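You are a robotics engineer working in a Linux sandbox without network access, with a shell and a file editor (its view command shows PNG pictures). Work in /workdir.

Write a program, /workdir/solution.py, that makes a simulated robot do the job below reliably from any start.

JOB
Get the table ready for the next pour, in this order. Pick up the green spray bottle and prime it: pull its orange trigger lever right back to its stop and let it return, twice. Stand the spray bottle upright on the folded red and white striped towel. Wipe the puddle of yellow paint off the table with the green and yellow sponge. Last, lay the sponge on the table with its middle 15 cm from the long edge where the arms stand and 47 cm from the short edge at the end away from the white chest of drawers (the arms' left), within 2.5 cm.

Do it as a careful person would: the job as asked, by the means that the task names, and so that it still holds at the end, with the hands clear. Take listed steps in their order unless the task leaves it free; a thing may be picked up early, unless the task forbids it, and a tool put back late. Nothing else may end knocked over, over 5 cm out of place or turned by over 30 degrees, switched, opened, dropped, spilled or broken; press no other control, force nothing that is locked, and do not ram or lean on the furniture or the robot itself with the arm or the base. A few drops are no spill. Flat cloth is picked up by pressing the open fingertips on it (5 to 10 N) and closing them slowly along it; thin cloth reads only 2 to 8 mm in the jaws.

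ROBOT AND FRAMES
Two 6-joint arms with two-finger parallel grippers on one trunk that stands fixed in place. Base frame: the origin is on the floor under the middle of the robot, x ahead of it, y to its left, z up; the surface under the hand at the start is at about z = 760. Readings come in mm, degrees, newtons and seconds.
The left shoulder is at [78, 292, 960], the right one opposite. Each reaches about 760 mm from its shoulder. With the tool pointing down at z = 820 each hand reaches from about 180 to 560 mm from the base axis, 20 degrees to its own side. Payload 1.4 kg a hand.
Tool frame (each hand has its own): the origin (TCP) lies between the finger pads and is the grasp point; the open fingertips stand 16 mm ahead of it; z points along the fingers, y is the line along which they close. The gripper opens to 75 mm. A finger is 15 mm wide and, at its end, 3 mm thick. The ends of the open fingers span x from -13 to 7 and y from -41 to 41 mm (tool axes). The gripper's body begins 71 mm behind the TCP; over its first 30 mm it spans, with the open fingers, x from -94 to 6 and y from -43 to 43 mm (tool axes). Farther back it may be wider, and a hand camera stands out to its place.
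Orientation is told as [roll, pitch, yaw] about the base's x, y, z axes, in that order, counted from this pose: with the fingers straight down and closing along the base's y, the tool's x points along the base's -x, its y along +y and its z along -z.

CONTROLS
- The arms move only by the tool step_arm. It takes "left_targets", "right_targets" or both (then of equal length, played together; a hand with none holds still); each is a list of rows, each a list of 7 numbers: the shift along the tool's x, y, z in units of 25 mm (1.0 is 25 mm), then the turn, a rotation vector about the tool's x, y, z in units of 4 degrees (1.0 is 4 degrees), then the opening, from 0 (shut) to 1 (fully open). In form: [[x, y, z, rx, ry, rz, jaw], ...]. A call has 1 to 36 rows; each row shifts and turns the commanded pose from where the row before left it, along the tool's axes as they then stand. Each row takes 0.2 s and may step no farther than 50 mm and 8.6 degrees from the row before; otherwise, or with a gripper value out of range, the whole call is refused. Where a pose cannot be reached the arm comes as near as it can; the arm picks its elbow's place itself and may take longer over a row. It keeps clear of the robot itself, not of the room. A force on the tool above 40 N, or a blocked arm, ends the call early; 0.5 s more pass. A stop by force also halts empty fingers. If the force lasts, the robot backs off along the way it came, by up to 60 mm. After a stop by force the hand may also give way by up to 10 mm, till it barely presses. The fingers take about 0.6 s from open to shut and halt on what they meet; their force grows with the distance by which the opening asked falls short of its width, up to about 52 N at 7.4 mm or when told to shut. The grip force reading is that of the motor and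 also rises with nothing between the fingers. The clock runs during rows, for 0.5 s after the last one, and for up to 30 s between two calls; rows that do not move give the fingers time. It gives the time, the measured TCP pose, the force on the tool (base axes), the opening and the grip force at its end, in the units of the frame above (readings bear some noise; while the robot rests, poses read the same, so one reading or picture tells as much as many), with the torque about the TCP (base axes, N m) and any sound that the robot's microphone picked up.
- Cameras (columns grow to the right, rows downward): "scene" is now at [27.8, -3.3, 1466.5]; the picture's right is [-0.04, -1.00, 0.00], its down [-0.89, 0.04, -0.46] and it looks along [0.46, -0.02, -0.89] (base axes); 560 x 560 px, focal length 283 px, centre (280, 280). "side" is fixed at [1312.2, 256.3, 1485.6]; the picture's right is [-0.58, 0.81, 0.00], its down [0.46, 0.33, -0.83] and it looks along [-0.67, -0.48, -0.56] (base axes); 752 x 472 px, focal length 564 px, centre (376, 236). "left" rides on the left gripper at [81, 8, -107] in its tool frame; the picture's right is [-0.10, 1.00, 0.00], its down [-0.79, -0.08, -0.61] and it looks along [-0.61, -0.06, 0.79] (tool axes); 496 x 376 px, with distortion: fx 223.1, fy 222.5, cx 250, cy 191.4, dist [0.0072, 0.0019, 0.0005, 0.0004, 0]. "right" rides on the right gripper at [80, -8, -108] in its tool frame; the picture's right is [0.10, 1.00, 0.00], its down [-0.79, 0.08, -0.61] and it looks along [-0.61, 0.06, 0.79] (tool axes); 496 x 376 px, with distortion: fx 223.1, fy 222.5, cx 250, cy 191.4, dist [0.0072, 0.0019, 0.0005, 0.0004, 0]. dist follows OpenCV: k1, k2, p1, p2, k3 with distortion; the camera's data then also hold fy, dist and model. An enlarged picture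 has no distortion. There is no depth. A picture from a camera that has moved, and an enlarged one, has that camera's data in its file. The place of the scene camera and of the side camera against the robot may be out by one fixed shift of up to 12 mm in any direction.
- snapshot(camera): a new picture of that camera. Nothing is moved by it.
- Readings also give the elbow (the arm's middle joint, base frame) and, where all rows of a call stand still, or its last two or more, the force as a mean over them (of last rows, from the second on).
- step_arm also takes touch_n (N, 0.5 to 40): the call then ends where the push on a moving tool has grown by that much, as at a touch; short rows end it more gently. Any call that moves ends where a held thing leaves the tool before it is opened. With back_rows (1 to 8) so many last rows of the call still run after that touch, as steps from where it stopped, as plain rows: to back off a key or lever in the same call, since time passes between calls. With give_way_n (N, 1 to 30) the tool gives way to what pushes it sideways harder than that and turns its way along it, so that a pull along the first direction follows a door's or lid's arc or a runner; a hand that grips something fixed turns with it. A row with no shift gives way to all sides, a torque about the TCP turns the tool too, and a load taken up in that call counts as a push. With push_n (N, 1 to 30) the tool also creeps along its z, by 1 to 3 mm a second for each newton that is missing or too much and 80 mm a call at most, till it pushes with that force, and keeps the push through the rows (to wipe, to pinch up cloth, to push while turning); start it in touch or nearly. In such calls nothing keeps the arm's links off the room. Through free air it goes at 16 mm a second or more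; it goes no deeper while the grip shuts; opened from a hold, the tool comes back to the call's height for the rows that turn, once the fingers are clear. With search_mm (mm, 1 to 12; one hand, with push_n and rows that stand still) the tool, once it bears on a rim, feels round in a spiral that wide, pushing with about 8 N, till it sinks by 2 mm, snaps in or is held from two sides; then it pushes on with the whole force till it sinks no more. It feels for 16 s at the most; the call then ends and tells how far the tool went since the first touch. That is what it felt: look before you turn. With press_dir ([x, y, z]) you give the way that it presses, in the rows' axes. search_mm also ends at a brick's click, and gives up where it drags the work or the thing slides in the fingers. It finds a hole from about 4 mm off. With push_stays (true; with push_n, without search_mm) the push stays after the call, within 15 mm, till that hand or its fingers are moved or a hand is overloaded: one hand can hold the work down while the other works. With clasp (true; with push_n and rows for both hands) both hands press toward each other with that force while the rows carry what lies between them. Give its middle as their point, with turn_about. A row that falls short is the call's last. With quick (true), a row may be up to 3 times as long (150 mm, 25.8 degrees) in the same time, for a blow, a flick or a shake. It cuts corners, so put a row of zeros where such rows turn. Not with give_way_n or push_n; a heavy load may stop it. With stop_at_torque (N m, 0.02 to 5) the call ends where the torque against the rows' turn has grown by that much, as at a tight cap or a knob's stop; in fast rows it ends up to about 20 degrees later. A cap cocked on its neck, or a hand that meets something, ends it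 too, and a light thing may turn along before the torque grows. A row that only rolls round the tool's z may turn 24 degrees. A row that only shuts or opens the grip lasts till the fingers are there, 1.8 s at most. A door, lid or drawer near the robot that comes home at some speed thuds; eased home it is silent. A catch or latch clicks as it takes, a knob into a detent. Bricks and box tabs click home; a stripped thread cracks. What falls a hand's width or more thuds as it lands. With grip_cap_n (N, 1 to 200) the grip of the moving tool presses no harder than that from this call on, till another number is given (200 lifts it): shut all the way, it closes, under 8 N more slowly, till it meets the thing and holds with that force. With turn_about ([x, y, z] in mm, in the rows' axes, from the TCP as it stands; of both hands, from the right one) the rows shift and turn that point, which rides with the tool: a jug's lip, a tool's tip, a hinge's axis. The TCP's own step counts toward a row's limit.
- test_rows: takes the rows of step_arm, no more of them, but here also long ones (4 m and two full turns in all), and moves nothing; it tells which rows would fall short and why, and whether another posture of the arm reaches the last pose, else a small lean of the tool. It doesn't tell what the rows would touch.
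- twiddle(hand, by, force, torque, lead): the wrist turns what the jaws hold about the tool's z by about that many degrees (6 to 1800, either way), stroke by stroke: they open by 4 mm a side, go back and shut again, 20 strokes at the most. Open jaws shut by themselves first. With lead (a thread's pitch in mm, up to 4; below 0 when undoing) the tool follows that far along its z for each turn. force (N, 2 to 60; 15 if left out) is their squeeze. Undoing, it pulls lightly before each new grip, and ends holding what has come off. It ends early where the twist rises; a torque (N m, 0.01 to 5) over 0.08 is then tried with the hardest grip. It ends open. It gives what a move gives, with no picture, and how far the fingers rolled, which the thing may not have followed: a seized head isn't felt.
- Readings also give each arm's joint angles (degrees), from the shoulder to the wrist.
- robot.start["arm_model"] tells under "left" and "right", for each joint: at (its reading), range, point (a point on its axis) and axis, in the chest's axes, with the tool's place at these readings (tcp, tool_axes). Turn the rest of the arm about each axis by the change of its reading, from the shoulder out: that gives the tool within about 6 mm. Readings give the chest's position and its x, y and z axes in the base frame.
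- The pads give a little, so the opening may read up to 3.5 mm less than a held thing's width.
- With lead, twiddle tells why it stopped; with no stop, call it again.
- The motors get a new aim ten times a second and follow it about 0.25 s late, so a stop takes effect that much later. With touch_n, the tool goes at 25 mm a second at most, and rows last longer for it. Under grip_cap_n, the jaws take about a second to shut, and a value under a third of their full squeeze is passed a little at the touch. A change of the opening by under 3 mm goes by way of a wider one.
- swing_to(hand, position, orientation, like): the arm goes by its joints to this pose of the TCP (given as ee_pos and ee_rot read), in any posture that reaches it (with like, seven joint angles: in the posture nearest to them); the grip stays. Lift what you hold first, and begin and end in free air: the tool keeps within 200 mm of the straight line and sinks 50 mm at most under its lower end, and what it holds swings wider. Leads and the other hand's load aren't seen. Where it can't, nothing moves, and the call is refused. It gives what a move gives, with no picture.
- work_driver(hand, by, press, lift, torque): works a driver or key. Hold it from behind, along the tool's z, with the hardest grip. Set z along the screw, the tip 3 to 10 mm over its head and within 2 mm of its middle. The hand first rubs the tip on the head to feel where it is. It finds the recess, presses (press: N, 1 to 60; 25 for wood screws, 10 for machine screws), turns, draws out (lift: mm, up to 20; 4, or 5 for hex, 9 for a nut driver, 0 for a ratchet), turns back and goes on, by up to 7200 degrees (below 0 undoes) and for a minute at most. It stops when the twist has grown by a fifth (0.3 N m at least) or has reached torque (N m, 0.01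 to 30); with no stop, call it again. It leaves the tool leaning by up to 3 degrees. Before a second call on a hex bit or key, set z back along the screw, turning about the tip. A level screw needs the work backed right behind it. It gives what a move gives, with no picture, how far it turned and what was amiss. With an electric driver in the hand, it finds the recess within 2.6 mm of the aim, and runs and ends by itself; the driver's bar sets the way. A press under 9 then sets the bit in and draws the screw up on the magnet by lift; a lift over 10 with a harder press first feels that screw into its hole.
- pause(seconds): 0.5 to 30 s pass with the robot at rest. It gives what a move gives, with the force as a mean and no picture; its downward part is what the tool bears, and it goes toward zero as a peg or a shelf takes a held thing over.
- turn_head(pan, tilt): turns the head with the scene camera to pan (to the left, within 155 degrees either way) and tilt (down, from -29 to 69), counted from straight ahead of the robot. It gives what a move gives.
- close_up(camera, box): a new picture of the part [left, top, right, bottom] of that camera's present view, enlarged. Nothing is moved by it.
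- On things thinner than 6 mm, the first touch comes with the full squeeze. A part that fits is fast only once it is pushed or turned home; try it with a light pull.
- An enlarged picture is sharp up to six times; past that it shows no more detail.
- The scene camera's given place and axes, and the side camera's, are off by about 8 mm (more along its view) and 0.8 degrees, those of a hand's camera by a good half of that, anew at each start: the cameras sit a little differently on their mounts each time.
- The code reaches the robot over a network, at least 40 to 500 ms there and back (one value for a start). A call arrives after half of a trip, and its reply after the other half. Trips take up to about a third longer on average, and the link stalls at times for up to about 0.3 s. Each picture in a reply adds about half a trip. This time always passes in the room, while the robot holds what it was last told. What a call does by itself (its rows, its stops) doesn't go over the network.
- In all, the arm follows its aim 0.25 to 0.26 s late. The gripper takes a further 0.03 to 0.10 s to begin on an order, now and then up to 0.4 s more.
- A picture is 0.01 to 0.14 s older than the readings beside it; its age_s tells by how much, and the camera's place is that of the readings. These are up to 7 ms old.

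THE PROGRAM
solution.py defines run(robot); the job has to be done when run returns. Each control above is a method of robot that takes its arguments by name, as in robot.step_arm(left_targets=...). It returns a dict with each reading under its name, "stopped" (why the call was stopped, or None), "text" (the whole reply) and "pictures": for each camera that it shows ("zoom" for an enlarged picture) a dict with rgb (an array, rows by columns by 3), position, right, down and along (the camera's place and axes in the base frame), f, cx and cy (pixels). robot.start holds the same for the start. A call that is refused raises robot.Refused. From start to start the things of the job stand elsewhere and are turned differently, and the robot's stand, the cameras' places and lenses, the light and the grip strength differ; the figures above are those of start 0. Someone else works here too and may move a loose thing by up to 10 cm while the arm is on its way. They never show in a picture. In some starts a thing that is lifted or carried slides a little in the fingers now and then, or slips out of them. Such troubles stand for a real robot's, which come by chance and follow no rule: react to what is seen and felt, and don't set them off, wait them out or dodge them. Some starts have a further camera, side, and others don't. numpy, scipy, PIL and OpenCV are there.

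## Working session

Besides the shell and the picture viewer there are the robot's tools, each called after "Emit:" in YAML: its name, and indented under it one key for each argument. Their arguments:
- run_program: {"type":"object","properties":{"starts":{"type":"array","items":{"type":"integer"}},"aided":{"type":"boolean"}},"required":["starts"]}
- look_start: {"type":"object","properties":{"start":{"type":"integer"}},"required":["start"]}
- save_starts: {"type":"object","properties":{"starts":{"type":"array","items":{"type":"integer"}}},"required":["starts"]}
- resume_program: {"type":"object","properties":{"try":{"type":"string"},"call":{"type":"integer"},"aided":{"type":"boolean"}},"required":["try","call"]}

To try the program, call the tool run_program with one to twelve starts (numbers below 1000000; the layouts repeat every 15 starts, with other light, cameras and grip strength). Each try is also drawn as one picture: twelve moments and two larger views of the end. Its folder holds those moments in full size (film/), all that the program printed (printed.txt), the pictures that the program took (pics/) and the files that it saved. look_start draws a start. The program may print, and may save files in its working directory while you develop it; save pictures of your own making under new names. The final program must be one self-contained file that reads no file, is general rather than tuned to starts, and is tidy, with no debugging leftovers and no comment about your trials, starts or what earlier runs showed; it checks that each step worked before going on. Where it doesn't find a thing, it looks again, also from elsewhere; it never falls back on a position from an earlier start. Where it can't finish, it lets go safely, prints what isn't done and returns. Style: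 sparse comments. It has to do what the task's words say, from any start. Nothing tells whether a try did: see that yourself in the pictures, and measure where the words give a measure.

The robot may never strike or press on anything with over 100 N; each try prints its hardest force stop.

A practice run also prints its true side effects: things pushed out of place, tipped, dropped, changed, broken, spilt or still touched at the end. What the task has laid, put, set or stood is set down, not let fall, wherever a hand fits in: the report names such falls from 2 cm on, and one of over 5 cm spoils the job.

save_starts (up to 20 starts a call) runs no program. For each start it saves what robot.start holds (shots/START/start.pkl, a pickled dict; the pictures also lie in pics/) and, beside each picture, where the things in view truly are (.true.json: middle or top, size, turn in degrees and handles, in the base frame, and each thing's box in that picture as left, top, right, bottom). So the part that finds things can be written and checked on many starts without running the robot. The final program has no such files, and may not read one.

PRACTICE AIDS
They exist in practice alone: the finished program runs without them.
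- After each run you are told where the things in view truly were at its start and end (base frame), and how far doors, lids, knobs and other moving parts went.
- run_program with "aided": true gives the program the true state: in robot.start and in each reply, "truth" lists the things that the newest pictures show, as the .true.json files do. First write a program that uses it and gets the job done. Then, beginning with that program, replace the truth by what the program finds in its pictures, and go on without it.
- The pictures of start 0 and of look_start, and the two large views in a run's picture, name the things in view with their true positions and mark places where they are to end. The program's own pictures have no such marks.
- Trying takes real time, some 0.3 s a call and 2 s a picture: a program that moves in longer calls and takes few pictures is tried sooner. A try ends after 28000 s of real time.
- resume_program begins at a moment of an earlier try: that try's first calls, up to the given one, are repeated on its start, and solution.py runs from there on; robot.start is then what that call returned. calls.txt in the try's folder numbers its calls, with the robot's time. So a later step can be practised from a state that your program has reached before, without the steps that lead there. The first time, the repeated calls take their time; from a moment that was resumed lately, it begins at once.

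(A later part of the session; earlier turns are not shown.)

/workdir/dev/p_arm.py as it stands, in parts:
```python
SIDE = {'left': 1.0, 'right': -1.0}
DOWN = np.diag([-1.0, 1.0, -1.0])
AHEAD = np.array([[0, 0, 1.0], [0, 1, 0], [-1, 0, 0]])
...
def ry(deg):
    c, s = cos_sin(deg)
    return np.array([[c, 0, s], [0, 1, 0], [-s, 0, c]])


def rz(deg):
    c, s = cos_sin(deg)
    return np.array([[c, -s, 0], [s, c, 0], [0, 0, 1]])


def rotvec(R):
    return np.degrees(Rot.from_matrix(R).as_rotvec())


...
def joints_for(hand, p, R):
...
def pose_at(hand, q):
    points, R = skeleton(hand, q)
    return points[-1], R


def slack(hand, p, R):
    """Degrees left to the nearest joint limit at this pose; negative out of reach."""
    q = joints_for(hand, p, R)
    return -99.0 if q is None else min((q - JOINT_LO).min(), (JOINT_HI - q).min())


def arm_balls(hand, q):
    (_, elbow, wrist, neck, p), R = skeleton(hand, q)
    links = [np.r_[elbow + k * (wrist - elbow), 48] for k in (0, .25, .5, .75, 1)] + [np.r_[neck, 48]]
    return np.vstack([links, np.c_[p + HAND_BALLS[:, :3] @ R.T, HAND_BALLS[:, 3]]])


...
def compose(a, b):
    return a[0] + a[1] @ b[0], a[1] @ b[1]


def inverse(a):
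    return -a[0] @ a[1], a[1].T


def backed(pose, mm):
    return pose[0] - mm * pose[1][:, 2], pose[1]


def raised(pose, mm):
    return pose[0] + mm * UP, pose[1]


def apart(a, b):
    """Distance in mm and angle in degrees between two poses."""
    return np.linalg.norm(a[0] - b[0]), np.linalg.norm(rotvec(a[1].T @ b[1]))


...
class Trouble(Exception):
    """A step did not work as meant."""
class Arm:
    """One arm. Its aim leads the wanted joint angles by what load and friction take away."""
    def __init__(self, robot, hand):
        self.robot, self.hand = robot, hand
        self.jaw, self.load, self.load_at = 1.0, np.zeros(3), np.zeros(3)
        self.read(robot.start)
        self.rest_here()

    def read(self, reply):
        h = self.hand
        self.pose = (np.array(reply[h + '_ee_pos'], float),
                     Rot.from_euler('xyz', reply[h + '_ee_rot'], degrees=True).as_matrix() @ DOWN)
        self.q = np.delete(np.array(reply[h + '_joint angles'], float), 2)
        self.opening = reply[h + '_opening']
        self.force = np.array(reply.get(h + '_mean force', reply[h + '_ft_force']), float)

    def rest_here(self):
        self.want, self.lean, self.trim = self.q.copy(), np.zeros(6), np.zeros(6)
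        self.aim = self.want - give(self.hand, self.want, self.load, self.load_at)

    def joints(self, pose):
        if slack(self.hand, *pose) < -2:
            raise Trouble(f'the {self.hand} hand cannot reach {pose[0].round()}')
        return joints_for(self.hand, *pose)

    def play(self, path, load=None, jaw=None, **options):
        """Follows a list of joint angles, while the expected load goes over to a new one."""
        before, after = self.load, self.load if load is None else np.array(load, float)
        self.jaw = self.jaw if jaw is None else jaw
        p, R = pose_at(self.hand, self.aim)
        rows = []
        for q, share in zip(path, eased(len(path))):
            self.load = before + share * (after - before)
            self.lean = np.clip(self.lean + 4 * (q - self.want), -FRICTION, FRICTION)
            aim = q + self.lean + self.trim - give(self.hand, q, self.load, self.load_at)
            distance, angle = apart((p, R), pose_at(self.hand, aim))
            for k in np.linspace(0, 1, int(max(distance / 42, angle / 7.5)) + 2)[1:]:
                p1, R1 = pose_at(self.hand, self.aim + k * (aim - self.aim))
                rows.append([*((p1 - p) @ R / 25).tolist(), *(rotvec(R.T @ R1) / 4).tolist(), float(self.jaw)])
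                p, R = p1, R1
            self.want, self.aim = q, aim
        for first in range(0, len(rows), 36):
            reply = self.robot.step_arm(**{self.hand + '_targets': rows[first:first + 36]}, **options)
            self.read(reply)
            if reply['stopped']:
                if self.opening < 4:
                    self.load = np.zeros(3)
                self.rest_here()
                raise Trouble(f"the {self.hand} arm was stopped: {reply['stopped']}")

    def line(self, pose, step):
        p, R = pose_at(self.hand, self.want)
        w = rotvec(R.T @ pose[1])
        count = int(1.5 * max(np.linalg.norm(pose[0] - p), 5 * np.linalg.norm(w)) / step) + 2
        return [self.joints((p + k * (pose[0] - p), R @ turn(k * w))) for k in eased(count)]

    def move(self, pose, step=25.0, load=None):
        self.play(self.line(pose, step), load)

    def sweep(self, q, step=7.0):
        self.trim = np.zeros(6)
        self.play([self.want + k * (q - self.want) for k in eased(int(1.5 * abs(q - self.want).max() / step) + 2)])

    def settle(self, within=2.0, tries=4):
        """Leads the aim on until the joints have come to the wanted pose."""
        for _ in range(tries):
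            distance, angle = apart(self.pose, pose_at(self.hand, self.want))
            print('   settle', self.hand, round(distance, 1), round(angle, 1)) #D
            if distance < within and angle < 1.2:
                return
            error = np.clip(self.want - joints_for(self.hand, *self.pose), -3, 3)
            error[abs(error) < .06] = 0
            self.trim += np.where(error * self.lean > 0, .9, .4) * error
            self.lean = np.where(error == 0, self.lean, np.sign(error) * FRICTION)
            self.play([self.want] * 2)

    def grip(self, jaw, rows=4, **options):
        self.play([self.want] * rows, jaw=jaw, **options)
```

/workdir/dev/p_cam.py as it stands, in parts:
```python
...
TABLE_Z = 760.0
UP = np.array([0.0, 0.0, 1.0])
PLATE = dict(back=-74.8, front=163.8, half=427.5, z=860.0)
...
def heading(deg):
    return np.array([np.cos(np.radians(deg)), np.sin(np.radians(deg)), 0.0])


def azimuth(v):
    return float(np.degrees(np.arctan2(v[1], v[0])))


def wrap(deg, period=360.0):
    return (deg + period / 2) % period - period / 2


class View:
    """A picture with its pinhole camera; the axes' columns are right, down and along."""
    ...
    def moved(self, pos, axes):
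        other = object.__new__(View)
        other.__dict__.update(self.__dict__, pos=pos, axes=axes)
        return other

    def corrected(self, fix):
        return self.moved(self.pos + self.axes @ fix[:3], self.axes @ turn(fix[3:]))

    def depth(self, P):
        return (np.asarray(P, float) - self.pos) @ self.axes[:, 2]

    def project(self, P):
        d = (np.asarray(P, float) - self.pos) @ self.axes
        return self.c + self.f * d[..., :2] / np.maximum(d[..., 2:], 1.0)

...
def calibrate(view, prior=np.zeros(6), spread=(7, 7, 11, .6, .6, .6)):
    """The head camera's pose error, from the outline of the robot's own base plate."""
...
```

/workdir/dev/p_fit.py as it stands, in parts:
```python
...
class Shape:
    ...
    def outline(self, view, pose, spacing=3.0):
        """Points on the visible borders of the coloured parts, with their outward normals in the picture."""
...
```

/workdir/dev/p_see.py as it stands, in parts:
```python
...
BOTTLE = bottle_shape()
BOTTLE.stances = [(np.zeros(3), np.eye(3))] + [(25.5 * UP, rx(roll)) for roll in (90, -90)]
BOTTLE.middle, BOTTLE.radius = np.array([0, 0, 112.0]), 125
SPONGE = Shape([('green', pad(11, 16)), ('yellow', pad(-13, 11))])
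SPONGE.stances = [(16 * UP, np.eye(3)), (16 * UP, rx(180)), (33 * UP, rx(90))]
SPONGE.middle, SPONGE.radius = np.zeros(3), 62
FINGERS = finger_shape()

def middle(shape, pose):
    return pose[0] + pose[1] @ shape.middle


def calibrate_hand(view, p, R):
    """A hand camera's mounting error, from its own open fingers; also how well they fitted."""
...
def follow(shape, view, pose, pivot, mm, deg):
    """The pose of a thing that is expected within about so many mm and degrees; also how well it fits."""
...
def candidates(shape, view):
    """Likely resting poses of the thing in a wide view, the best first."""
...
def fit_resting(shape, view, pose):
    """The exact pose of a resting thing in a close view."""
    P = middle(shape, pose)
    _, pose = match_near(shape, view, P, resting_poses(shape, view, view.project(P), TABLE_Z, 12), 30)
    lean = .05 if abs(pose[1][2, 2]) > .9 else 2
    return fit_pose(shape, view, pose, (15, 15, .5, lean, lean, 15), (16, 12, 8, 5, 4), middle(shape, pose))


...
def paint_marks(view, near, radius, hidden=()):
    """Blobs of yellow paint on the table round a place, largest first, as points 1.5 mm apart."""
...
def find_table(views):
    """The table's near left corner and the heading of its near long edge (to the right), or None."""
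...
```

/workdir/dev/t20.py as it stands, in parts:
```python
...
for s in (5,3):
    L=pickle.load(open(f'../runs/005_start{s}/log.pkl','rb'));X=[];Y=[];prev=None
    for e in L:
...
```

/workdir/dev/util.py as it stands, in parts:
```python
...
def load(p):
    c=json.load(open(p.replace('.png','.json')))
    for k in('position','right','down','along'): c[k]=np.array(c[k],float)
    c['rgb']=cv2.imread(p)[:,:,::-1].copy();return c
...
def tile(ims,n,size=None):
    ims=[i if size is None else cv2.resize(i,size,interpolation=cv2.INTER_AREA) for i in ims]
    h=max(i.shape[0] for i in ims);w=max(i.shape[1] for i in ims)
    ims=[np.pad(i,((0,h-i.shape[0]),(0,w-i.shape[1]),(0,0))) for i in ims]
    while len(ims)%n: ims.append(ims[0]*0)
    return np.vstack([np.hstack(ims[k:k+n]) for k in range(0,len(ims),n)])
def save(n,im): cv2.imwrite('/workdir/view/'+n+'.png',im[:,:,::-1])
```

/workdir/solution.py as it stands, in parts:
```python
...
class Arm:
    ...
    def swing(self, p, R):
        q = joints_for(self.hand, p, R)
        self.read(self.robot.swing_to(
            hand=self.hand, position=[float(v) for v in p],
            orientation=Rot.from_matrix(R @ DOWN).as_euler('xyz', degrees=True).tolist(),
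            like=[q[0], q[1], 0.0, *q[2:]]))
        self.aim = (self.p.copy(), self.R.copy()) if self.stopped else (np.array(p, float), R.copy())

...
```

View /workdir/view/a.png

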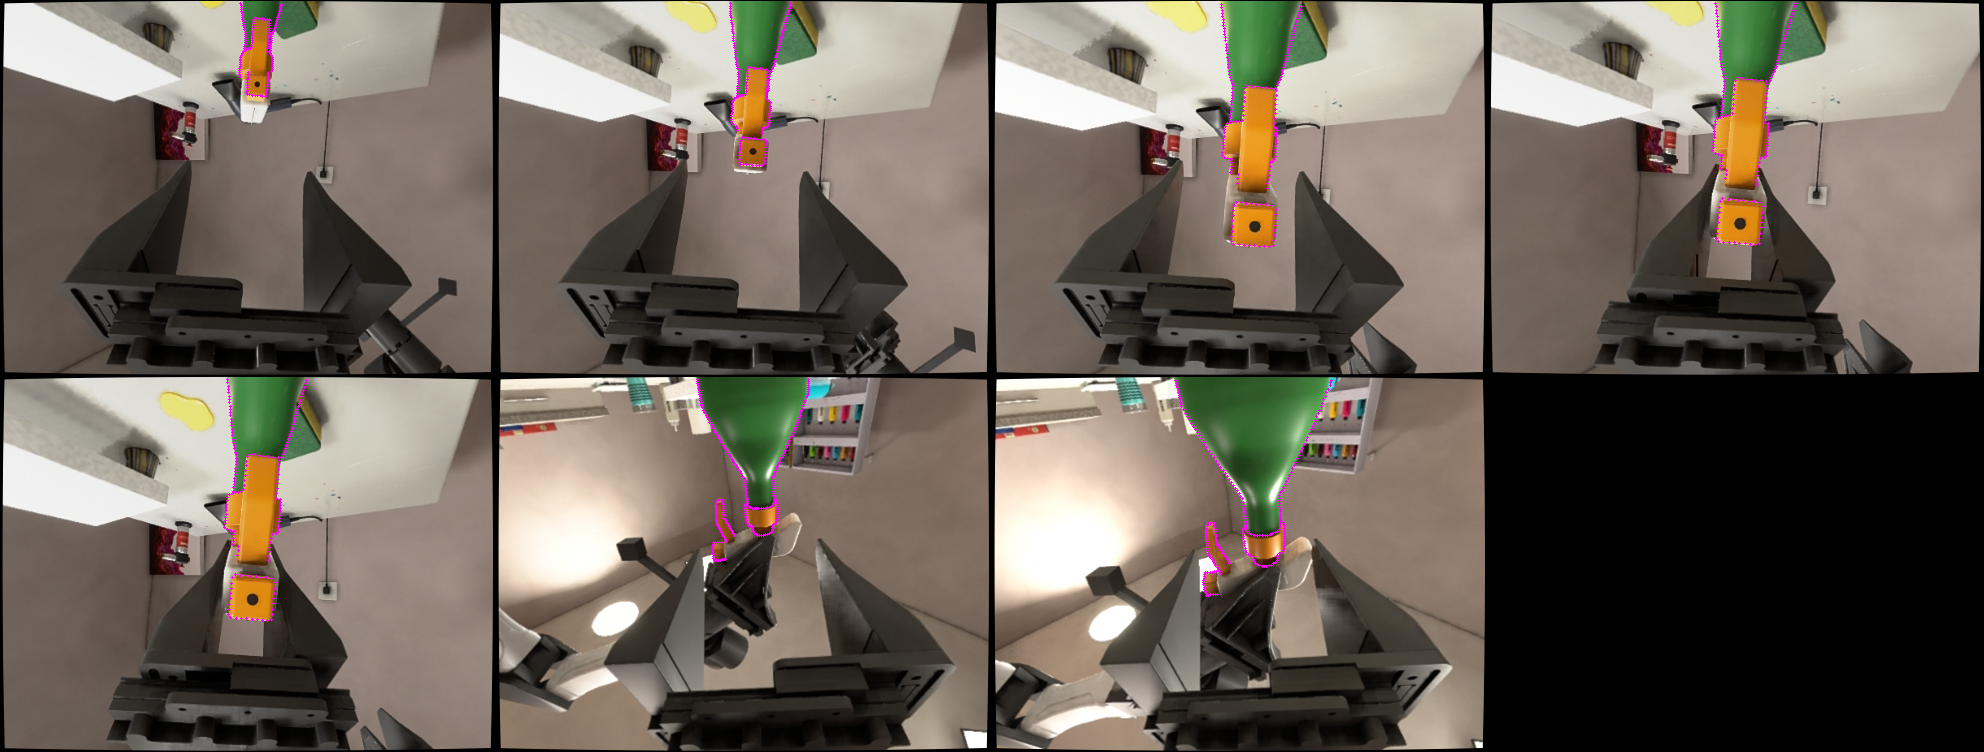

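```bash
cd /workdir/dev; python3 - <<'EOF'
s=open('p_arm.py').read()
s=s.replace('''        self.jaw, self.load, self.load_at = 1.0, np.zeros(3), np.zeros(3)
        self.read(robot.start)
        self.rest_here()
''','''        self.jaw, self.load, self.load_at = 1.0, np.zeros(3), np.zeros(3)
        self.offset = SAME  # the true tool pose, seen from the one that is read
        self.thing = self.hold = None
        self.read(robot.start)
        self.rest_here()
        self.fix, self.fix_share = calibrate_hand(View(robot.start['pictures'][hand]), *self.reading)

    @property
    def pose(self):
        return compose(self.reading, self.offset)

    @property
    def target(self):
        return compose(pose_at(self.hand, self.want), self.offset)

    @property
    def carried(self):
        return compose(self.pose, self.hold)

    def view(self):
        view = View(self.robot.snapshot(camera=self.hand)['pictures'][self.hand]).corrected(self.fix)
        return view.moved(*compose(self.pose, compose(inverse(self.reading), (view.pos, view.axes))))

    def learn_offset(self, believed, true):
        """Takes the difference between two poses of one thing for the hand's own error."""
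        self.offset = compose(inverse(self.reading), compose(true, compose(inverse(believed), self.pose)))
''')
s=s.replace('''        self.pose = (np.array(reply[h + '_ee_pos'], float),
                     Rot''','''        self.reading = (np.array(reply[h + '_ee_pos'], float),
                        Rot''')
s=s.replace('''    def joints(self, pose):
        if slack''','''    def joints(self, pose):
        pose = compose(pose, inverse(self.offset))
        if slack''')
s=s.replace('''        p, R = pose_at(self.hand, self.want)
        w = rotvec''','''        p, R = self.target
        w = rotvec''')
s=s.replace("apart(self.pose, pose_at(self.hand, self.want))","apart(self.pose, self.target)").replace("joints_for(self.hand, *self.pose)","joints_for(self.hand, *self.reading)")
s=s.replace("DOWN = np.diag","SAME = (np.zeros(3), np.eye(3))\nDOWN = np.diag")
s=s.replace('''    def grip(self''','''    def swing(self, q):
        """A short free move to absolute joint angles, after which the aim is known for sure."""
        p, R = pose_at(self.hand, q)
        self.read(self.robot.swing_to(hand=self.hand, position=p.tolist(), like=np.insert(q, 2, 0).tolist(),
                                      orientation=Rot.from_matrix(R @ DOWN).as_euler('xyz', degrees=True).tolist()))
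        self.want, self.aim, self.lean, self.trim = q, q, np.zeros(6), np.zeros(6)

    def grip(self''')
open('p_arm.py','w').write(s)
s=open('p_see.py').read()
s=s.replace("BOTTLE.middle, BOTTLE.radius = np.array([0, 0, 112.0]), 125\n","""BOTTLE.middle, BOTTLE.radius, BOTTLE.name = np.array([0, 0, 112.0]), 125, 'bottle'
BOTTLE.balls = np.array([(0, 0, 40, 42), (0, 0, 95, 36), (0, 0, 150, 20), (35, 0, 190, 35), (-15, 0, 207, 28)], float)
BOTTLE.weight, BOTTLE.centre = 5.7, np.array([0, 0, 70.0])
""")
s=s.replace("SPONGE.middle, SPONGE.radius = np.zeros(3), 62\n","""SPONGE.middle, SPONGE.radius, SPONGE.name = np.zeros(3), 62, 'sponge'
SPONGE.balls = np.array([(x, y, 0, 22) for x in (-30, 0, 30) for y in (-15, 15)], float)
SPONGE.weight, SPONGE.centre = .2, np.zeros(3)
""")
open('p_see.py','w').write(s)
EOF
cat > p_job.py <<'EOF'


PARKED = np.array([-10, -15, 85, 50, 90, 0.0])
HEAD_GRIP = np.array([3, 0, 205.0])  # in the bottle's frame
TRIGGER_GRIP = np.array([13.5, 0, 158.0])
CARRY = 35.0  # the bottle's height over the table
FREE_DEPTH, CLUTTER_Z = 400.0, 895.0  # the canvas and the paints take up the back of the table
GOAL_IN, GOAL_ALONG = 150.0, 470.0
WIDE_LOOKS = (0, 35, -30)


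def balls_of(shape, pose):
    return np.c_[pose[0] + shape.balls[:, :3] @ pose[1].T, shape.balls[:, 3]]


def gap(a, b):
    return (np.linalg.norm(a[:, None, :3] - b[None, :, :3], axis=-1) - a[:, 3:] - b[:, 3]).min()


def lean(pose):
    return np.degrees(np.arccos(np.clip(pose[1][2, 2], -1, 1)))


def upright(xy, z, yaw):
    return np.array([xy[0], xy[1], z], float), rz(yaw)


def yaw_of(pose):
    return azimuth(pose[1][:, 0])


def off_segment(P, a, b):
    d = (b - a)[:2]
    return np.linalg.norm((P - a)[:2] - d * np.clip((P - a)[:2] @ d / (d @ d + 1e-9), 0, 1))


class Head:
    """The head camera, calibrated anew for each way it looks."""

    def __init__(self, robot):
        self.robot, self.pan, self.fixes = robot, None, {}

    def look(self, pan=0):
        if pan != self.pan:
            self.robot.turn_head(pan=pan, tilt=62)
            self.pan = pan
        view = View(self.robot.snapshot(camera='scene')['pictures']['scene'])
        if pan not in self.fixes:
            prior = (self.fixes[0], (7, 7, 7, .05, .05, .05)) if self.fixes else ()
            self.fixes[pan], support = calibrate(view, *prior)
            print('calibrated', pan, self.fixes[pan], support) #D
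        self.wide = view.corrected(self.fixes[pan])
        return self.wide

    def zoom(self, P, radius):
        half = int(max(47, radius * self.wide.f[0] / self.wide.depth(P)))
        u, v = np.clip(self.wide.project(P), half, self.wide.size - half).astype(int).tolist()
        reply = self.robot.close_up(camera='scene', box=[u - half, v - half, u + half, v + half])
        return View(reply['pictures']['zoom']).corrected(self.fixes[self.pan])


class Job:
    def __init__(self, robot):
        self.robot, self.head = robot, Head(robot)
        self.left, self.right = Arm(robot, 'left'), Arm(robot, 'right')
        self.places, self.table, self.towel, self.paint = {}, None, None, None
        self.pulls = 0

    # Room and routes

    def on_table(self, P):
        """Distances of P from the table's left edge and from its near edge."""
        corner, yaw = self.table
        return (P - corner) @ heading(yaw), (P - corner) @ heading(yaw + 90)

    def clearance(self, balls, others=()):
        P, r = balls[:, :3], balls[:, 3]
        past_plate = np.hypot(np.maximum(P[:, 0] - PLATE['front'], 0), np.maximum(P[:, 2] - PLATE['z'], 0))
        gaps = [P[:, 2] - TABLE_Z - r, past_plate - r]
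        if self.table:
            gaps.append(np.hypot(np.maximum(FREE_DEPTH - self.on_table(P)[1], 0), np.maximum(P[:, 2] - CLUTTER_Z, 0)) - r)
        return min([np.min(gaps)] + [gap(balls, other) for other in others])

    def obstacles(self, arm, but=None):
        other = self.left if arm is self.right else self.right
        return [arm_balls(other.hand, other.q)] + [balls_of(shape, pose) for shape, pose in self.places.items() if shape is not but]

    def ease(self, arm, poses, others=()):
        """How freely the arm takes all these poses: the least of joint slack (degrees) and room (half mm)."""
        least = min(slack(arm.hand, *pose) for pose in poses)
        if least > 0:
            room = min(self.clearance(arm_balls(arm.hand, joints_for(arm.hand, *pose)), others) for pose in poses)
            least = min(least, room / 2)
        return least

    def travel(self, arm, q):
        """Takes the empty hand to these joint angles by a way that keeps clear of things."""
        others = self.obstacles(arm)

        def room(at):
            p, R = pose_at(arm.hand, at)
            tips = np.array([np.r_[p + R @ [0, y, 5], 12] for y in (-40, 40)])
            return self.clearance(np.vstack([arm_balls(arm.hand, at), tips]), others)

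        def detours(at):
            pose = pose_at(arm.hand, at)
            poses = [raised(backed(pose, back), up) for back, up in ((0, 70), (60, 0), (50, 70), (0, 140), (60, 140))]
            return [[]] + [[joints_for(arm.hand, *via)] for via in poses if slack(arm.hand, *via) > 0]

        def way_room(stops):
            return min(room(a + k * (b - a)) for a, b in zip(stops, stops[1:]) for k in np.linspace(0, 1, 14))

        enough = min(35, room(arm.want), room(q)) - 3
        ways = sorted(([arm.want] + a + b + [q] for a in detours(arm.want) for b in detours(q)), key=len)
        way = next((way for way in ways if way_room(way) >= enough), None) or max(ways, key=way_room)
        print('  travel', arm.hand, len(way), round(way_room(way)), round(enough)) #D
        for stop in way[1:]:
            arm.sweep(stop)

    def park(self, arm):
        if abs(arm.want - PARKED).max() > 1:
            self.travel(arm, PARKED + 1)
            arm.swing(PARKED)
        arm.offset = SAME

    # Looking

    def find(self, shape):
        for pan in WIDE_LOOKS:
            for guess in candidates(shape, self.head.look(pan))[:3]:
                pose, share = fit_resting(shape, self.head.zoom(middle(shape, guess), shape.radius), guess)
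                print('find', shape.name, pose[0], round(yaw_of(pose)), round(lean(pose)), round(share, 2)) #D
                if share > .5:
                    self.places[shape] = pose
                    return pose
        raise Trouble(f'the {shape.name} is not to be seen')

    def find_towel(self):
        for pan in WIDE_LOOKS:
            centre, whole = find_towel(self.head.look(pan))
            print('towel', centre, whole) #D
            if whole > .8:
                self.towel = centre
                return
        raise Trouble('the towel is not to be seen')

    def survey(self):
        views = [self.head.look(0), self.head.look(35)]
        self.table = find_table(views)[:2]
        print('table', self.table) #D
        self.find(SPONGE)
        self.find(BOTTLE)
        self.find_towel()
        marks = paint_marks(self.head.wide, np.array([500, 0]), 400, self.places.items())
        self.paint = marks[0] if marks and len(marks[0]) > 400 else None

    def steer(self, arm, shape, pose, spot, mm, deg):
        """Finds the hand's error against a thing from the hand's camera."""
        view = arm.view()
        pivot = pose[0] + pose[1] @ spot
        seen, share = follow(shape, view, pose, pivot, mm, deg)
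        print('  steer', arm.hand, shape.name, seen[0] + seen[1] @ spot - pivot, rotvec(seen[1] @ pose[1].T), round(share, 2)) #D
        show(shape, view, seen) #D
        if share < .5 or np.linalg.norm(seen[0] + seen[1] @ spot - pivot) > 3 * mm + 5:
            raise Trouble(f'the {shape.name} is not where it was')
        arm.learn_offset(seen, pose)

    def check_hold(self, arm):
        """Measures anew how the thing sits in the fingers."""
        if arm.opening < 12:
            raise Trouble(f'the {arm.thing.name} has slipped out')
        view = arm.view()
        seen, share = follow(arm.thing, view, arm.carried, arm.pose[0], 5, 4)
        show(arm.thing, view, seen) #D
        print('  hold', arm.hand, arm.opening, compose(inverse(seen), arm.pose)[0], rotvec(seen[1] @ arm.carried[1].T), round(share, 2)) #D
        if share < .4:
            raise Trouble(f'the {arm.thing.name} does not sit in the hand as it did')
        arm.hold = compose(inverse(arm.pose), seen)

    def check_carried(self, arm):
        """Finds the hand's error from where the head camera sees what it carries."""
        believed = arm.carried
        centre = middle(arm.thing, believed)
        view = self.head.zoom(centre, arm.thing.radius + 20)
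        seen, share = follow(arm.thing, view, believed, arm.pose[0], 6, 2)
        show(arm.thing, view, seen) #D
        print('  carried', believed[0], seen[0] - believed[0], rotvec(seen[1] @ believed[1].T), round(share, 2)) #D
        truth(arm.thing, believed, seen) #D
        if share > .45:
            arm.learn_offset(believed, seen)

    # Picking up and setting down

    def close_in(self, arm, shape, grasp, backs):
        """Brings the open hand to a grasp, given in the thing's frame, steering by its camera."""
        pose = self.places[shape]
        goal = compose(pose, grasp)
        self.travel(arm, arm.joints(backed(goal, backs[0])))
        self.steer(arm, shape, pose, grasp[0], 12, 4)
        for back in backs[1:]:
            for _ in range(3):
                arm.move(backed(goal, back), 15)
                arm.settle()
                self.steer(arm, shape, pose, grasp[0], 4, 1.5)
                miss = (arm.pose[0] - backed(goal, back)[0]) @ goal[1]
                print('  miss', back, miss) #D
                if (abs(miss) < (3.5, 2.5, 4)).all():
                    break

    def pick(self, arm, shape, grasp, backs, widths):
        self.close_in(arm, shape, grasp, backs)
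        arm.grip(0.0, 5, grip_cap_n=200)
        if not widths[0] < arm.opening < widths[1]:
            raise Trouble(f'the fingers did not close on the {shape.name} as they should ({arm.opening} mm)')
        arm.thing, arm.hold = shape, compose(inverse(arm.pose), self.places.pop(shape))
        self.check_hold(arm)
        arm.load_at = compose(arm.hold, (shape.centre, np.eye(3)))[0]
        arm.move(raised(arm.target, 8), 2, load=-shape.weight * UP)

    def bring(self, arm, pose, step=15.0, load=None):
        arm.move(compose(pose, inverse(arm.hold)), step, load)

    def let_go(self, arm, back):
        for jaw in np.linspace(min(1.0, arm.opening / 75 + .08), 1, 3):
            arm.grip(jaw, 2)
        self.places[arm.thing] = arm.carried
        arm.thing = arm.hold = None
        arm.move(backed(arm.target, back), 15)

    # The bottle

    def is_free(self, P):
        """Whether the bottle could stand at P, clear of the other things."""
        things = [(self.places[SPONGE][0], 105), (self.towel, 135)]
        if self.paint is not None:
            things.append((self.paint.mean(0), 85))
        return 70 < self.on_table(P)[1] < FREE_DEPTH - 70 and all(np.linalg.norm((P - Q)[:2]) > r for Q, r in things)

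    def best_yaw(self, arm, xy, z, hold, near):
        def worth(yaw):
            pose = compose(upright(xy, z, yaw), inverse(hold))
            return min(self.ease(arm, [pose, raised(pose, 25), backed(pose, 100)]), 25) - abs(wrap(yaw - near)) / 30

        yaw = max(range(0, 360, 10), key=worth)
        return yaw, worth(yaw) + abs(wrap(yaw - near)) / 30

    def head_grasp(self, arm, pose):
        """The best grasp from the sides of the spray head, and how freely the arm takes it."""
        options = []
        for grasp in ((HEAD_GRIP, tool(az, tilt)) for az in (0, 180) for tilt in (55, 50, 60, 45, 65, 40)):
            at = compose(pose, grasp)
            ease = self.ease(arm, [at, backed(at, 110), raised(at, CARRY)])
            if ease > 0 and arm is self.right:
                ease = min(ease, self.best_yaw(arm, self.towel, self.towel[2], inverse(grasp), 0)[1])
            options.append((grasp, ease))
        return max(options, key=lambda option: min(option[1], 15))

    def carry_bottle(self, arm, pose):
        now = compose(arm.target, arm.hold)
        extra = 30 * (off_segment(self.places[SPONGE][0], now[0], pose[0]) < 100)
        start = upright(now[0], max(now[0][2], pose[0][2]) + extra, yaw_of(now))
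        if start[0][2] > now[0][2] + 8:
            self.bring(arm, start, 8)
        q = arm.joints(compose(raised(pose, extra), inverse(arm.hold)))
        spin = yaw_of(start) - azimuth(start[0] - [60, 300 * SIDE[arm.hand], 0])
        self.bring(arm, raised(pose, extra))
        if extra:
            self.bring(arm, pose, 8)
        arm.settle(3)
        self.check_hold(arm)

    def stand_bottle(self, arm, pose):
        self.carry_bottle(arm, raised(pose, 18))
        self.check_carried(arm)
        self.bring(arm, raised(pose, 12), 5)
        arm.settle(3)
        self.bring(arm, pose, 3)
        arm.trim = np.zeros(6)
        self.bring(arm, raised(pose, -3), .6, load=np.zeros(3))
        print('  stood', arm.carried[0] - pose[0], round(lean(arm.carried), 1), arm.force) #D
        truth(BOTTLE, arm.carried) #D
        self.let_go(arm, 110)
        self.park(arm)

    def turn_for_right_hand(self, pose):
        """The left hand stands the bottle where, and as, the right one can take it."""
        grasp, ease = self.head_grasp(self.left, pose)
        if ease < 0:
            raise Trouble('neither hand can take the bottle by its head')
        options = []
        spots = [pose[0]] + [P for P in spots_between_arms() if self.is_free(P)]
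        for P in spots:
            for yaw in yaw_of(pose) + np.arange(-120, 121, 15):
                there = upright(P, TABLE_Z, yaw)
                at = compose(there, grasp)
                takes = [compose(there, (HEAD_GRIP, tool(az, 55))) for az in (0, 180)]
                ease = min(min(slack('left', *a) for a in (at, backed(at, 110))),
                           max(min(slack('right', *a) for a in (take, backed(take, 110))) for take in takes), 30)
                options.append((ease - np.linalg.norm(P - pose[0]) / 15 - abs(yaw - yaw_of(pose)) / 20, there))
        there = max(options, key=lambda option: option[0])[1]
        print('turn to', there[0], yaw_of(there)) #D
        self.pick(self.left, BOTTLE, grasp, (110, 55, 0), (20, 30))
        self.stand_bottle(self.left, there)

    def take_bottle(self):
        for _ in range(3):
            pose = self.find(BOTTLE)
            grasp, ease = self.head_grasp(self.right, pose)
            print('grasp', rotvec(grasp[1]), round(ease)) #D
            if ease > 6:
                return self.pick(self.right, BOTTLE, grasp, (110, 55, 0), (20, 30))
            self.turn_for_right_hand(pose)
        raise Trouble('the right hand cannot take the bottle')

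    def priming_place(self):
        """Where the right hand should hold the bottle, and the left hand's grasp round neck and trigger."""
        here, options = self.right.carried[0], []
        for P in [here] + [P for P in spots_between_arms() if self.is_free(P)]:
            for yaw in range(0, 360, 10):
                pose = upright(P, TABLE_Z + CARRY, yaw)
                holder = compose(pose, inverse(self.right.hold))
                held = slack('right', *holder)
                for side in (90, -90) if held > 0 else ():
                    grasp = (TRIGGER_GRIP - 2 * heading(side), tool(side, 100))
                    at = compose(pose, grasp)
                    ease = min(held, slack('left', *at), slack('left', *backed(at, 100)), 22)
                    options.append((ease - np.linalg.norm((P - here)[:2]) / 15, pose, grasp))
        for worth, pose, grasp in sorted(options, key=lambda option: -option[0]):
            at = compose(pose, grasp)
            if self.ease(self.left, [at, backed(at, 100)], [balls_of(SPONGE, self.places[SPONGE])]) > 4:
                print('prime at', pose[0], yaw_of(pose), worth) #D
                return pose, grasp
        raise Trouble('there is no room to prime the bottle')

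    def prime(self):
        left, right = self.left, self.right
        pose, grasp = self.priming_place()
        self.carry_bottle(right, pose)
        self.check_carried(right)
        self.places[BOTTLE] = right.carried
        self.close_in(left, BOTTLE, grasp, (100, 45, 0))
        for cap in (10, 20, 30, 200):
            left.grip(0.0, 8, grip_cap_n=cap)
            v = left.view(); show(BOTTLE, v, None); print('pull', cap, left.opening, LAST['left_grasp_force'], left.force, right.opening); trig() #D
            self.head.zoom(left.pose[0], 60)
            left.grip(1.0, 6)
            v = left.view(); show(BOTTLE, v, None); trig() #D
        left.move(backed(left.target, 100), 15)
        self.park(left)
        del self.places[BOTTLE]
        self.check_hold(right)

    def put_on_towel(self):
        arm = self.right
        yaw, ease = self.best_yaw(arm, self.towel, self.towel[2], arm.hold, yaw_of(arm.carried))
        self.stand_bottle(arm, upright(self.towel, self.towel[2], yaw))

    def do(self):
        for arm in (self.left, self.right):
            arm.move(raised(arm.target, max(0, 1060 - arm.target[0][2])) if slack(arm.hand, *raised(arm.target, max(0, 1060 - arm.target[0][2]))) > 0 else arm.target)
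            self.park(arm)
        self.survey()
        self.take_bottle()
        self.prime()
        self.put_on_towel()
        self.find(BOTTLE)


def spots_between_arms():
    return [np.array([x, y, TABLE_Z]) for x in range(300, 501, 25) for y in range(-100, 101, 25)]


def run(robot):
    robot = Logged(robot) #D
    Job(robot).do()
EOF
cat > p_dbg.py <<'EOF'

import pickle, os, time
np.set_printoptions(precision=1, suppress=True, linewidth=170)
LAST = {}
COUNT = [0]
class Logged:
    def __init__(self, robot):
        self.robot, self.start, self.Refused = robot, robot.start, robot.Refused
        self.f = open('log.pkl', 'wb') if not os.environ.get('REPLAY') else None
        self.put(('start', {}, dict(robot.start)))
    def put(self, x):
        LAST.update(x[2])
        if self.f: pickle.dump(x, self.f); self.f.flush()
    def __getattr__(self, name):
        def call(**k):
            r = getattr(self.robot, name)(**k)
            COUNT[0] += 1
            self.put((name, k, r))
            if r.get('stopped'): print('STOPPED', COUNT[0], r['text'][:400])
            return r
        return call
_print = print
def print(*a, **k): _print(f"[{COUNT[0]} {LAST.get('time_s', 0):.0f}s]", *a, **k)
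def show(shape, v, pose):
    im = v.rgb.copy()
    if pose is not None:
        P, N, names = shape.outline(v, pose, 2)
        for p in v.project(pose[0] + P @ pose[1].T): cv2.circle(im, (int(p[0]), int(p[1])), 1, (255, 0, 255), -1)
    cv2.putText(im, str(COUNT[0]), (5, 25), 0, .9, (255, 255, 0), 2)
    os.makedirs('ov', exist_ok=True); cv2.imwrite(f'ov/{COUNT[0]:03d}.jpg', im[:, :, ::-1])
def T(name): return next((t for t in LAST.get('truth') or [] if t['name'] == name), None)
def truth(shape, *poses):
    t = T('small spray bottle' if shape is BOTTLE else 'sponge')
    if t: print('     truth-mine', *[np.array(t['centre']) - p[0] - p[1] @ ([9, 0, 112.4] if shape is BOTTLE else [0, 0, 0]) for p in poses], 'tilt', t.get('tilt'), [round(lean(p), 1) for p in poses])
def trig():
    t = T('small spray bottle trigger')
    if t: print('     trigger', {k: v for k, v in t.items() if k not in ('corners', 'box', 'name', 'size')})
EOF
cat > build.sh <<'EOF'
#!/bin/bash
cd /workdir/dev
if [ "$1" = final ]; then cat p_cam.py p_fit.py p_arm.py p_see.py p_job.py | grep -v '#D$' > ../solution.py
else cat p_cam.py p_fit.py p_arm.py p_see.py p_dbg.py p_job.py $1 > ../solution.py; fi
python3 -c "import runpy;runpy.run_path('/workdir/solution.py')"
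EOF
cat > ov.py <<'EOF'
import sys,glob,cv2,util
d=glob.glob('/workdir/runs/'+sys.argv[1]+'*')[0];fs=sorted(glob.glob(d+'/ov/*.jpg'))
if len(sys.argv)>2: fs=[f for f in fs if any(int(a.split('-')[0])<=int(f[-7:-4])<=int(a.split('-')[-1]) for a in sys.argv[2:])]
ims=[]
for f in fs:
    im=cv2.imread(f)[:,:,::-1];s=min(370/im.shape[1],280/im.shape[0]);ims.append(cv2.resize(im,None,fx=s,fy=s,interpolation=cv2.INTER_AREA))
util.save('a',util.tile(ims,min(4,len(ims))))
EOF
chmod +x build.sh; ./build.sh
python3 - <<'EOF'
import pickle
for s in range(20):
    d=pickle.load(open(f'/workdir/shots/{s}/start.pkl','rb'));print(s,d['left_ee_pos'],d['right_ee_pos'],d['left_joint angles'][4],d['right_joint angles'][4])
EOF
```

```text
0 [284.9, 173.6, 1027.4] [256.0, -97.0, 1001.6] 86.3 80.9
1 [344.5, 261.0, 1002.0] [260.8, -83.2, 1001.9] 81.8 81.5
2 [326.6, 222.9, 1001.7] [260.4, -83.8, 1001.5] 81.1 81.6
3 [305.0, 132.0, 1002.0] [257.5, -93.3, 1001.7] 82.1 81.0
4 [303.2, 142.5, 1002.1] [311.2, -119.0, 1002.7] 81.5 82.3
5 [288.0, 166.7, 1030.7] [263.7, -73.1, 1002.0] 87.2 82.0
6 [321.6, 229.7, 1001.4] [265.4, -67.4, 1001.9] 81.0 82.4
7 [301.9, 145.6, 1003.6] [308.8, -124.0, 1002.3] 80.9 82.3
8 [257.5, 87.4, 1002.1] [308.6, -128.8, 1002.3] 81.4 82.2
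9 [298.1, 153.3, 1001.6] [263.1, -74.5, 1002.0] 81.2 81.9
10 [290.6, 162.8, 1001.8] [254.9, -102.2, 1029.7] 80.9 85.9
11 [311.3, 244.3, 1001.3] [266.6, -62.2, 1002.2] 80.5 82.5
12 [251.0, 107.2, 1028.5] [304.0, -138.4, 1001.9] 86.9 81.8
13 [313.2, 238.5, 1001.7] [268.2, -48.2, 1002.3] 80.7 83.2
14 [309.8, 128.5, 1002.9] [271.7, -448.3, 1000.6] 81.9 80.0
15 [304.9, 136.4, 1002.5] [258.1, -90.8, 1001.5] 81.7 81.1
16 [285.5, 171.1, 1032.4] [287.2, -423.6, 998.0] 87.6 79.8
17 [293.2, 160.7, 1001.9] [266.6, -54.7, 1001.9] 80.8 83.1
18 [254.1, 96.4, 1001.7] [261.4, -80.9, 1002.1] 81.2 81.6
19 [293.6, 159.1, 1002.1] [313.1, -120.4, 1002.0] 80.8 82.3
```

Emit:
run_program:
  starts: [5]
  aided: true

```text
start 5: the program crashed; ended at 41 s after 29 calls; force stops 0; side effects: sprayer is still touched; sponge was laid on the spill, not wiped over it; picture: runs/006_start5/film.png
truly, at the start (base frame, mm): small spray bottle middle [431.0, 46.0, 872.0], turned 52.0 degrees; small spray bottle trigger middle [412.0, 22.0, 940.0], turned to -0.0 degrees (shut 0.0, open 20.0); folded tea towel middle [433.0, -177.0, 768.0], turned -138.0 degrees; sponge middle [473.0, 173.0, 776.0]; table front edge top [405.0, -300.0, 760.0], turned -90.0 degrees
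truly, at the end (base frame, mm): small spray bottle middle [428.0, 44.0, 874.0], turned 52.0 degrees; small spray bottle trigger middle [410.0, 20.0, 942.0], turned to -0.0 degrees (shut 0.0, open 20.0); folded tea towel middle [433.0, -177.0, 768.0], turned -138.0 degrees; sponge middle [473.0, 173.0, 776.0]; table front edge top [405.0, -300.0, 760.0], turned -90.0 degrees; stand cup middle [738.0, 123.0, 786.0], turned -80.0 degrees; teal paint bottle middle [774.0, -208.0, 870.0], turned -91.0 degrees
truly, parts that move: small spray bottle trigger turns from 0 (shut) to 20 (open) degrees: -0 at the start, -0 to -0 on the way, -0 at the end
[1 1s]   travel left 2 88 32
[4 6s]   travel right 2 157 32
[8 13s] calibrated 0 [-3.6 -5.  -2.5  0.2 -1.  -0.8] [108, 66, 5, 72]
[10 14s] calibrated 35 [ 5.2 -2.9 -1.   0.2 -1.  -0.8] [76, 2, 20, 69]
[10 14s] table (array([278.8, 602.5, 760. ]), np.float64(-89.5))
[13 17s] find sponge [472.5 171.4 775.7] 90 0 1.0
[15 17s] find bottle [435.9  52.3 759.7] -128 0 0.9
[16 17s] towel [ 427.3 -173.4  777. ] 0.9572978719075521
[18 17s] find bottle [435.9  52.2 759.7] -128 0 0.9
[18 17s] grasp [-159.7    0.    83.1] 25
[18 17s]   travel right 2 54 32
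[20 30s]   steer right bottle [-0.8  5.   7.8] [ 3.  -2.3  0.3] 0.7
[21 33s]    settle right 1.9 0.4
[22 33s]   steer right bottle [-0.6 -0.9  3.7] [-0.9  1.1 -0.7] 0.78
[22 33s]   miss 55 [ 5.5 -0.   2.7]
[23 34s]    settle right 1.2 0.1
[24 34s]   steer right bottle [ 0.3 -0.2 -0.1] [-0.1 -0.2  0.4] 0.74
[24 34s]   miss 55 [ 1.1  1.  -0. ]
[25 36s]    settle right 0.8 0.1
[26 36s]   steer right bottle [-0.   0.8  1. ] [ 0.5 -0.4  0.1] 0.84
[26 36s]   miss 0 [ 1.1  0.2 -0.3]
[28 39s]   hold right 24.1 [  2.5  -0.1 205.6] [ 0.   0.3 -0.2] 0.86
Traceback (most recent call last):
  File "solution.py", line 1152, in run
    Job(robot).do()
    ~~~~~~~~~~~~~^^
  File "solution.py", line 1141, in do
    self.prime()
    ~~~~~~~~~~^^
  File "solution.py", line 1114, in prime
    pose, grasp = self.priming_place()
                  ~~~~~~~~~~~~~~~~~~^^
  File "solution.py", line 1110, in priming_place
    raise Trouble('there is no room to prime the bottle')
<run_path>.Trouble: there is no room to prime the bottle
```

```bash
cd /workdir; cat runs/006_start5/printed.txt | grep -v settle
```

```text
[1 1s]   travel left 2 88 32
[4 6s]   travel right 2 157 32
[8 13s] calibrated 0 [-3.6 -5.  -2.5  0.2 -1.  -0.8] [108, 66, 5, 72]
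[10 14s] calibrated 35 [ 5.2 -2.9 -1.   0.2 -1.  -0.8] [76, 2, 20, 69]
[10 14s] table (array([278.8, 602.5, 760. ]), np.float64(-89.5))
[13 17s] find sponge [472.5 171.4 775.7] 90 0 1.0
[15 17s] find bottle [435.9  52.3 759.7] -128 0 0.9
[16 17s] towel [ 427.3 -173.4  777. ] 0.9572978719075521
[18 17s] find bottle [435.9  52.2 759.7] -128 0 0.9
[18 17s] grasp [-159.7    0.    83.1] 25
[18 17s]   travel right 2 54 32
[20 30s]   steer right bottle [-0.8  5.   7.8] [ 3.  -2.3  0.3] 0.7
[22 33s]   steer right bottle [-0.6 -0.9  3.7] [-0.9  1.1 -0.7] 0.78
[22 33s]   miss 55 [ 5.5 -0.   2.7]
[24 34s]   steer right bottle [ 0.3 -0.2 -0.1] [-0.1 -0.2  0.4] 0.74
[24 34s]   miss 55 [ 1.1  1.  -0. ]
[26 36s]   steer right bottle [-0.   0.8  1. ] [ 0.5 -0.4  0.1] 0.84
[26 36s]   miss 0 [ 1.1  0.2 -0.3]
[28 39s]   hold right 24.1 [  2.5  -0.1 205.6] [ 0.   0.3 -0.2] 0.86
Traceback (most recent call last):
  File "solution.py", line 1152, in run
    Job(robot).do()
    ~~~~~~~~~~~~~^^
  File "solution.py", line 1141, in do
    self.prime()
    ~~~~~~~~~~^^
  File "solution.py", line 1114, in prime
    pose, grasp = self.priming_place()
                  ~~~~~~~~~~~~~~~~~~^^
  File "solution.py", line 1110, in priming_place
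    raise Trouble('there is no room to prime the bottle')
<run_path>.Trouble: there is no room to prime the bottle
```

```bash
cd /workdir/dev; cat > replay.py <<'EOF'
import pickle,glob,os,sys,runpy
def logs(name):
    f=open(glob.glob('/workdir/runs/'+name+'*')[0]+'/log.pkl','rb');out=[]
    while True:
        try: out.append(pickle.load(f))
        except EOFError: return out
class Done(BaseException): pass
class Fake:
    class Refused(Exception): pass
    def __init__(s,name,upto=10**9): s.log=logs(name);s.start=s.log[0][2];s.i=0;s.upto=upto
    def __getattr__(s,n):
        def call(**k):
            s.i+=1
            if s.i>=len(s.log) or s.i>s.upto or s.log[s.i][0]!=n: raise Done(f'{s.i} {n}')
            return s.log[s.i][2]
        return call
def replay(name,upto=10**9,src=None,quiet=True):
    os.environ['REPLAY']='1';os.makedirs('/tmp/rp',exist_ok=True);os.chdir('/tmp/rp');G={}
    exec(compile(open(src or '/workdir/solution.py').read(),'solution.py','exec'),G)
    if quiet: G['print']=lambda *a,**k:None
    job=G['Job'](G['Logged'](Fake(name,upto)))
    try: job.do()
    except (Done,G['Trouble']) as e: print('ended',repr(e))
    G['print']=print
    return job,G
EOF
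cat > t22.py <<'EOF'
import replay
job,G=replay.replay('006_start5');globals().update(G)
for tilt in (100,95,90,85):
  print('tilt',tilt)
  for x in range(300,521,40):
    row=[]
    for y in (-100,-50,0,50,100):
        best=(-99,)
        for az in range(-120,30,5):
            at=(np.array([x,y,953.]),tool(az,tilt));h=(np.array([x,y,1000.]),tool(az+90,55))
            best=max(best,(round(min(slack('left',*at),slack('left',*backed(at,100)),slack('right',*h))),az,round(job.ease(job.left,[at,backed(at,100)]))))
        row.append(best)
    print(x,row)
EOF
python3 t22.py
```

```text
ended Trouble('there is no room to prime the bottle')
tilt 100
300 [(-28, -85, -28), (-40, -30, -40), (-56, -25, -56), (-81, -20, -81), (-98, -40, -98)]
340 [(-24, -25, -24), (-33, -25, -33), (-45, -20, -45), (-61, -15, -61), (-82, -10, -82)]
380 [(-19, -20, -19), (-27, -20, -27), (-36, -15, -36), (-47, -10, -47), (-60, -5, -60)]
420 [(-14, -15, -14), (-21, -15, -21), (-28, -10, -28), (-36, -5, -36), (-44, -5, -44)]
460 [(-9, -10, -9), (-15, -10, -15), (-21, -10, -21), (-27, -5, -27), (-33, 0, -33)]
500 [(-4, -5, -4), (-10, -5, -10), (-15, -5, -15), (-20, 0, -20), (-25, 0, -25)]
tilt 95
300 [(-9, -30, -9), (-16, -30, -16), (-25, -30, -25), (-42, -25, -42), (-64, -35, -64)]
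340 [(-6, -20, -6), (-12, -20, -12), (-19, -20, -19), (-28, -20, -28), (-44, -15, -44)]
380 [(-2, -15, -2), (-8, -15, -8), (-14, -15, -14), (-20, -10, -20), (-27, -10, -27)]
420 [(2, -10, 2), (-3, -10, -3), (-9, -5, -9), (-14, -5, -14), (-19, 0, -19)]
460 [(7, -5, 7), (1, -5, 1), (-4, 0, -4), (-8, 0, -8), (-12, 0, -12)]
500 [(11, 0, 11), (6, 0, 6), (1, 5, 1), (-3, 5, -3), (-6, -55, -6)]
tilt 90
300 [(16, -20, -7), (12, -20, -7), (10, -85, 10), (4, -80, 4), (-3, -10, -3)]
340 [(17, -15, -7), (15, -90, 15), (12, -10, -7), (9, -75, 9), (3, -70, 3)]
380 [(20, -90, 20), (16, -10, -4), (14, -5, -5), (11, -5, -5), (9, -65, 9)]
420 [(22, -10, 14), (19, -5, 13), (15, 0, 12), (13, 0, 12), (12, -65, 12)]
460 [(24, -10, 24), (22, -80, 22), (19, -75, 19), (16, 5, 16), (15, -65, 15)]
500 [(28, -5, 28), (24, 0, 24), (21, -70, 21), (18, -65, 18), (16, -60, 16)]
tilt 85
300 [(26, -90, 26), (19, -90, 19), (14, -85, 14), (10, -15, 2), (5, -15, 2)]
340 [(30, -25, 2), (23, -20, 2), (19, -80, 19), (13, -10, 2), (10, -5, 2)]
380 [(33, -80, 33), (27, -15, 3), (22, -10, 2), (18, -5, 2), (14, -65, 14)]
420 [(35, -20, 19), (32, -15, 16), (26, -10, 15), (20, 0, 13), (18, 5, 14)]
460 [(37, -15, 35), (35, -70, 35), (30, -5, 30), (27, 0, 27), (23, -60, 23)]
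500 [(38, -15, 38), (36, -10, 36), (35, -5, 35), (33, -60, 33), (29, -55, 29)]
```

```bash
cd /workdir/dev; python3 - <<'EOF'
s=open('p_arm.py').read()
old=s[s.index('    def joints(self, pose):'):s.index('    def play(')]
new='''    def joints(self, pose):
        """Joint angles for the pose, with the fingers nodding a little if it is just out of reach."""
        p, R = compose(pose, inverse(self.offset))
        for nod in sorted(np.arange(-9, 9.1, .5), key=abs):
            if slack(self.hand, p, R @ ry(nod)) > 2:
                return joints_for(self.hand, p, R @ ry(nod))
        raise Trouble(f'the {self.hand} hand cannot reach {p.round()}')

'''
s=s.replace(old,new)
open('p_arm.py','w').write(s)
s=open('p_job.py').read()
s=s.replace("grasp = (TRIGGER_GRIP - 2 * heading(side), tool(side, 100))","grasp = (TRIGGER_GRIP - 4 * heading(side), tool(side, 89))")
s=s.replace("TRIGGER_GRIP = np.array([13.5, 0, 158.0])","TRIGGER_GRIP = np.array([13.5, 0, 157.0])")
s=s.replace("ease - np.linalg.norm((P - here)[:2]) / 15, pose, grasp","ease - np.linalg.norm((P - here)[:2]) / 25, pose, grasp")
open('p_job.py','w').write(s)
EOF
./build.sh
```

```text
(no output)
```

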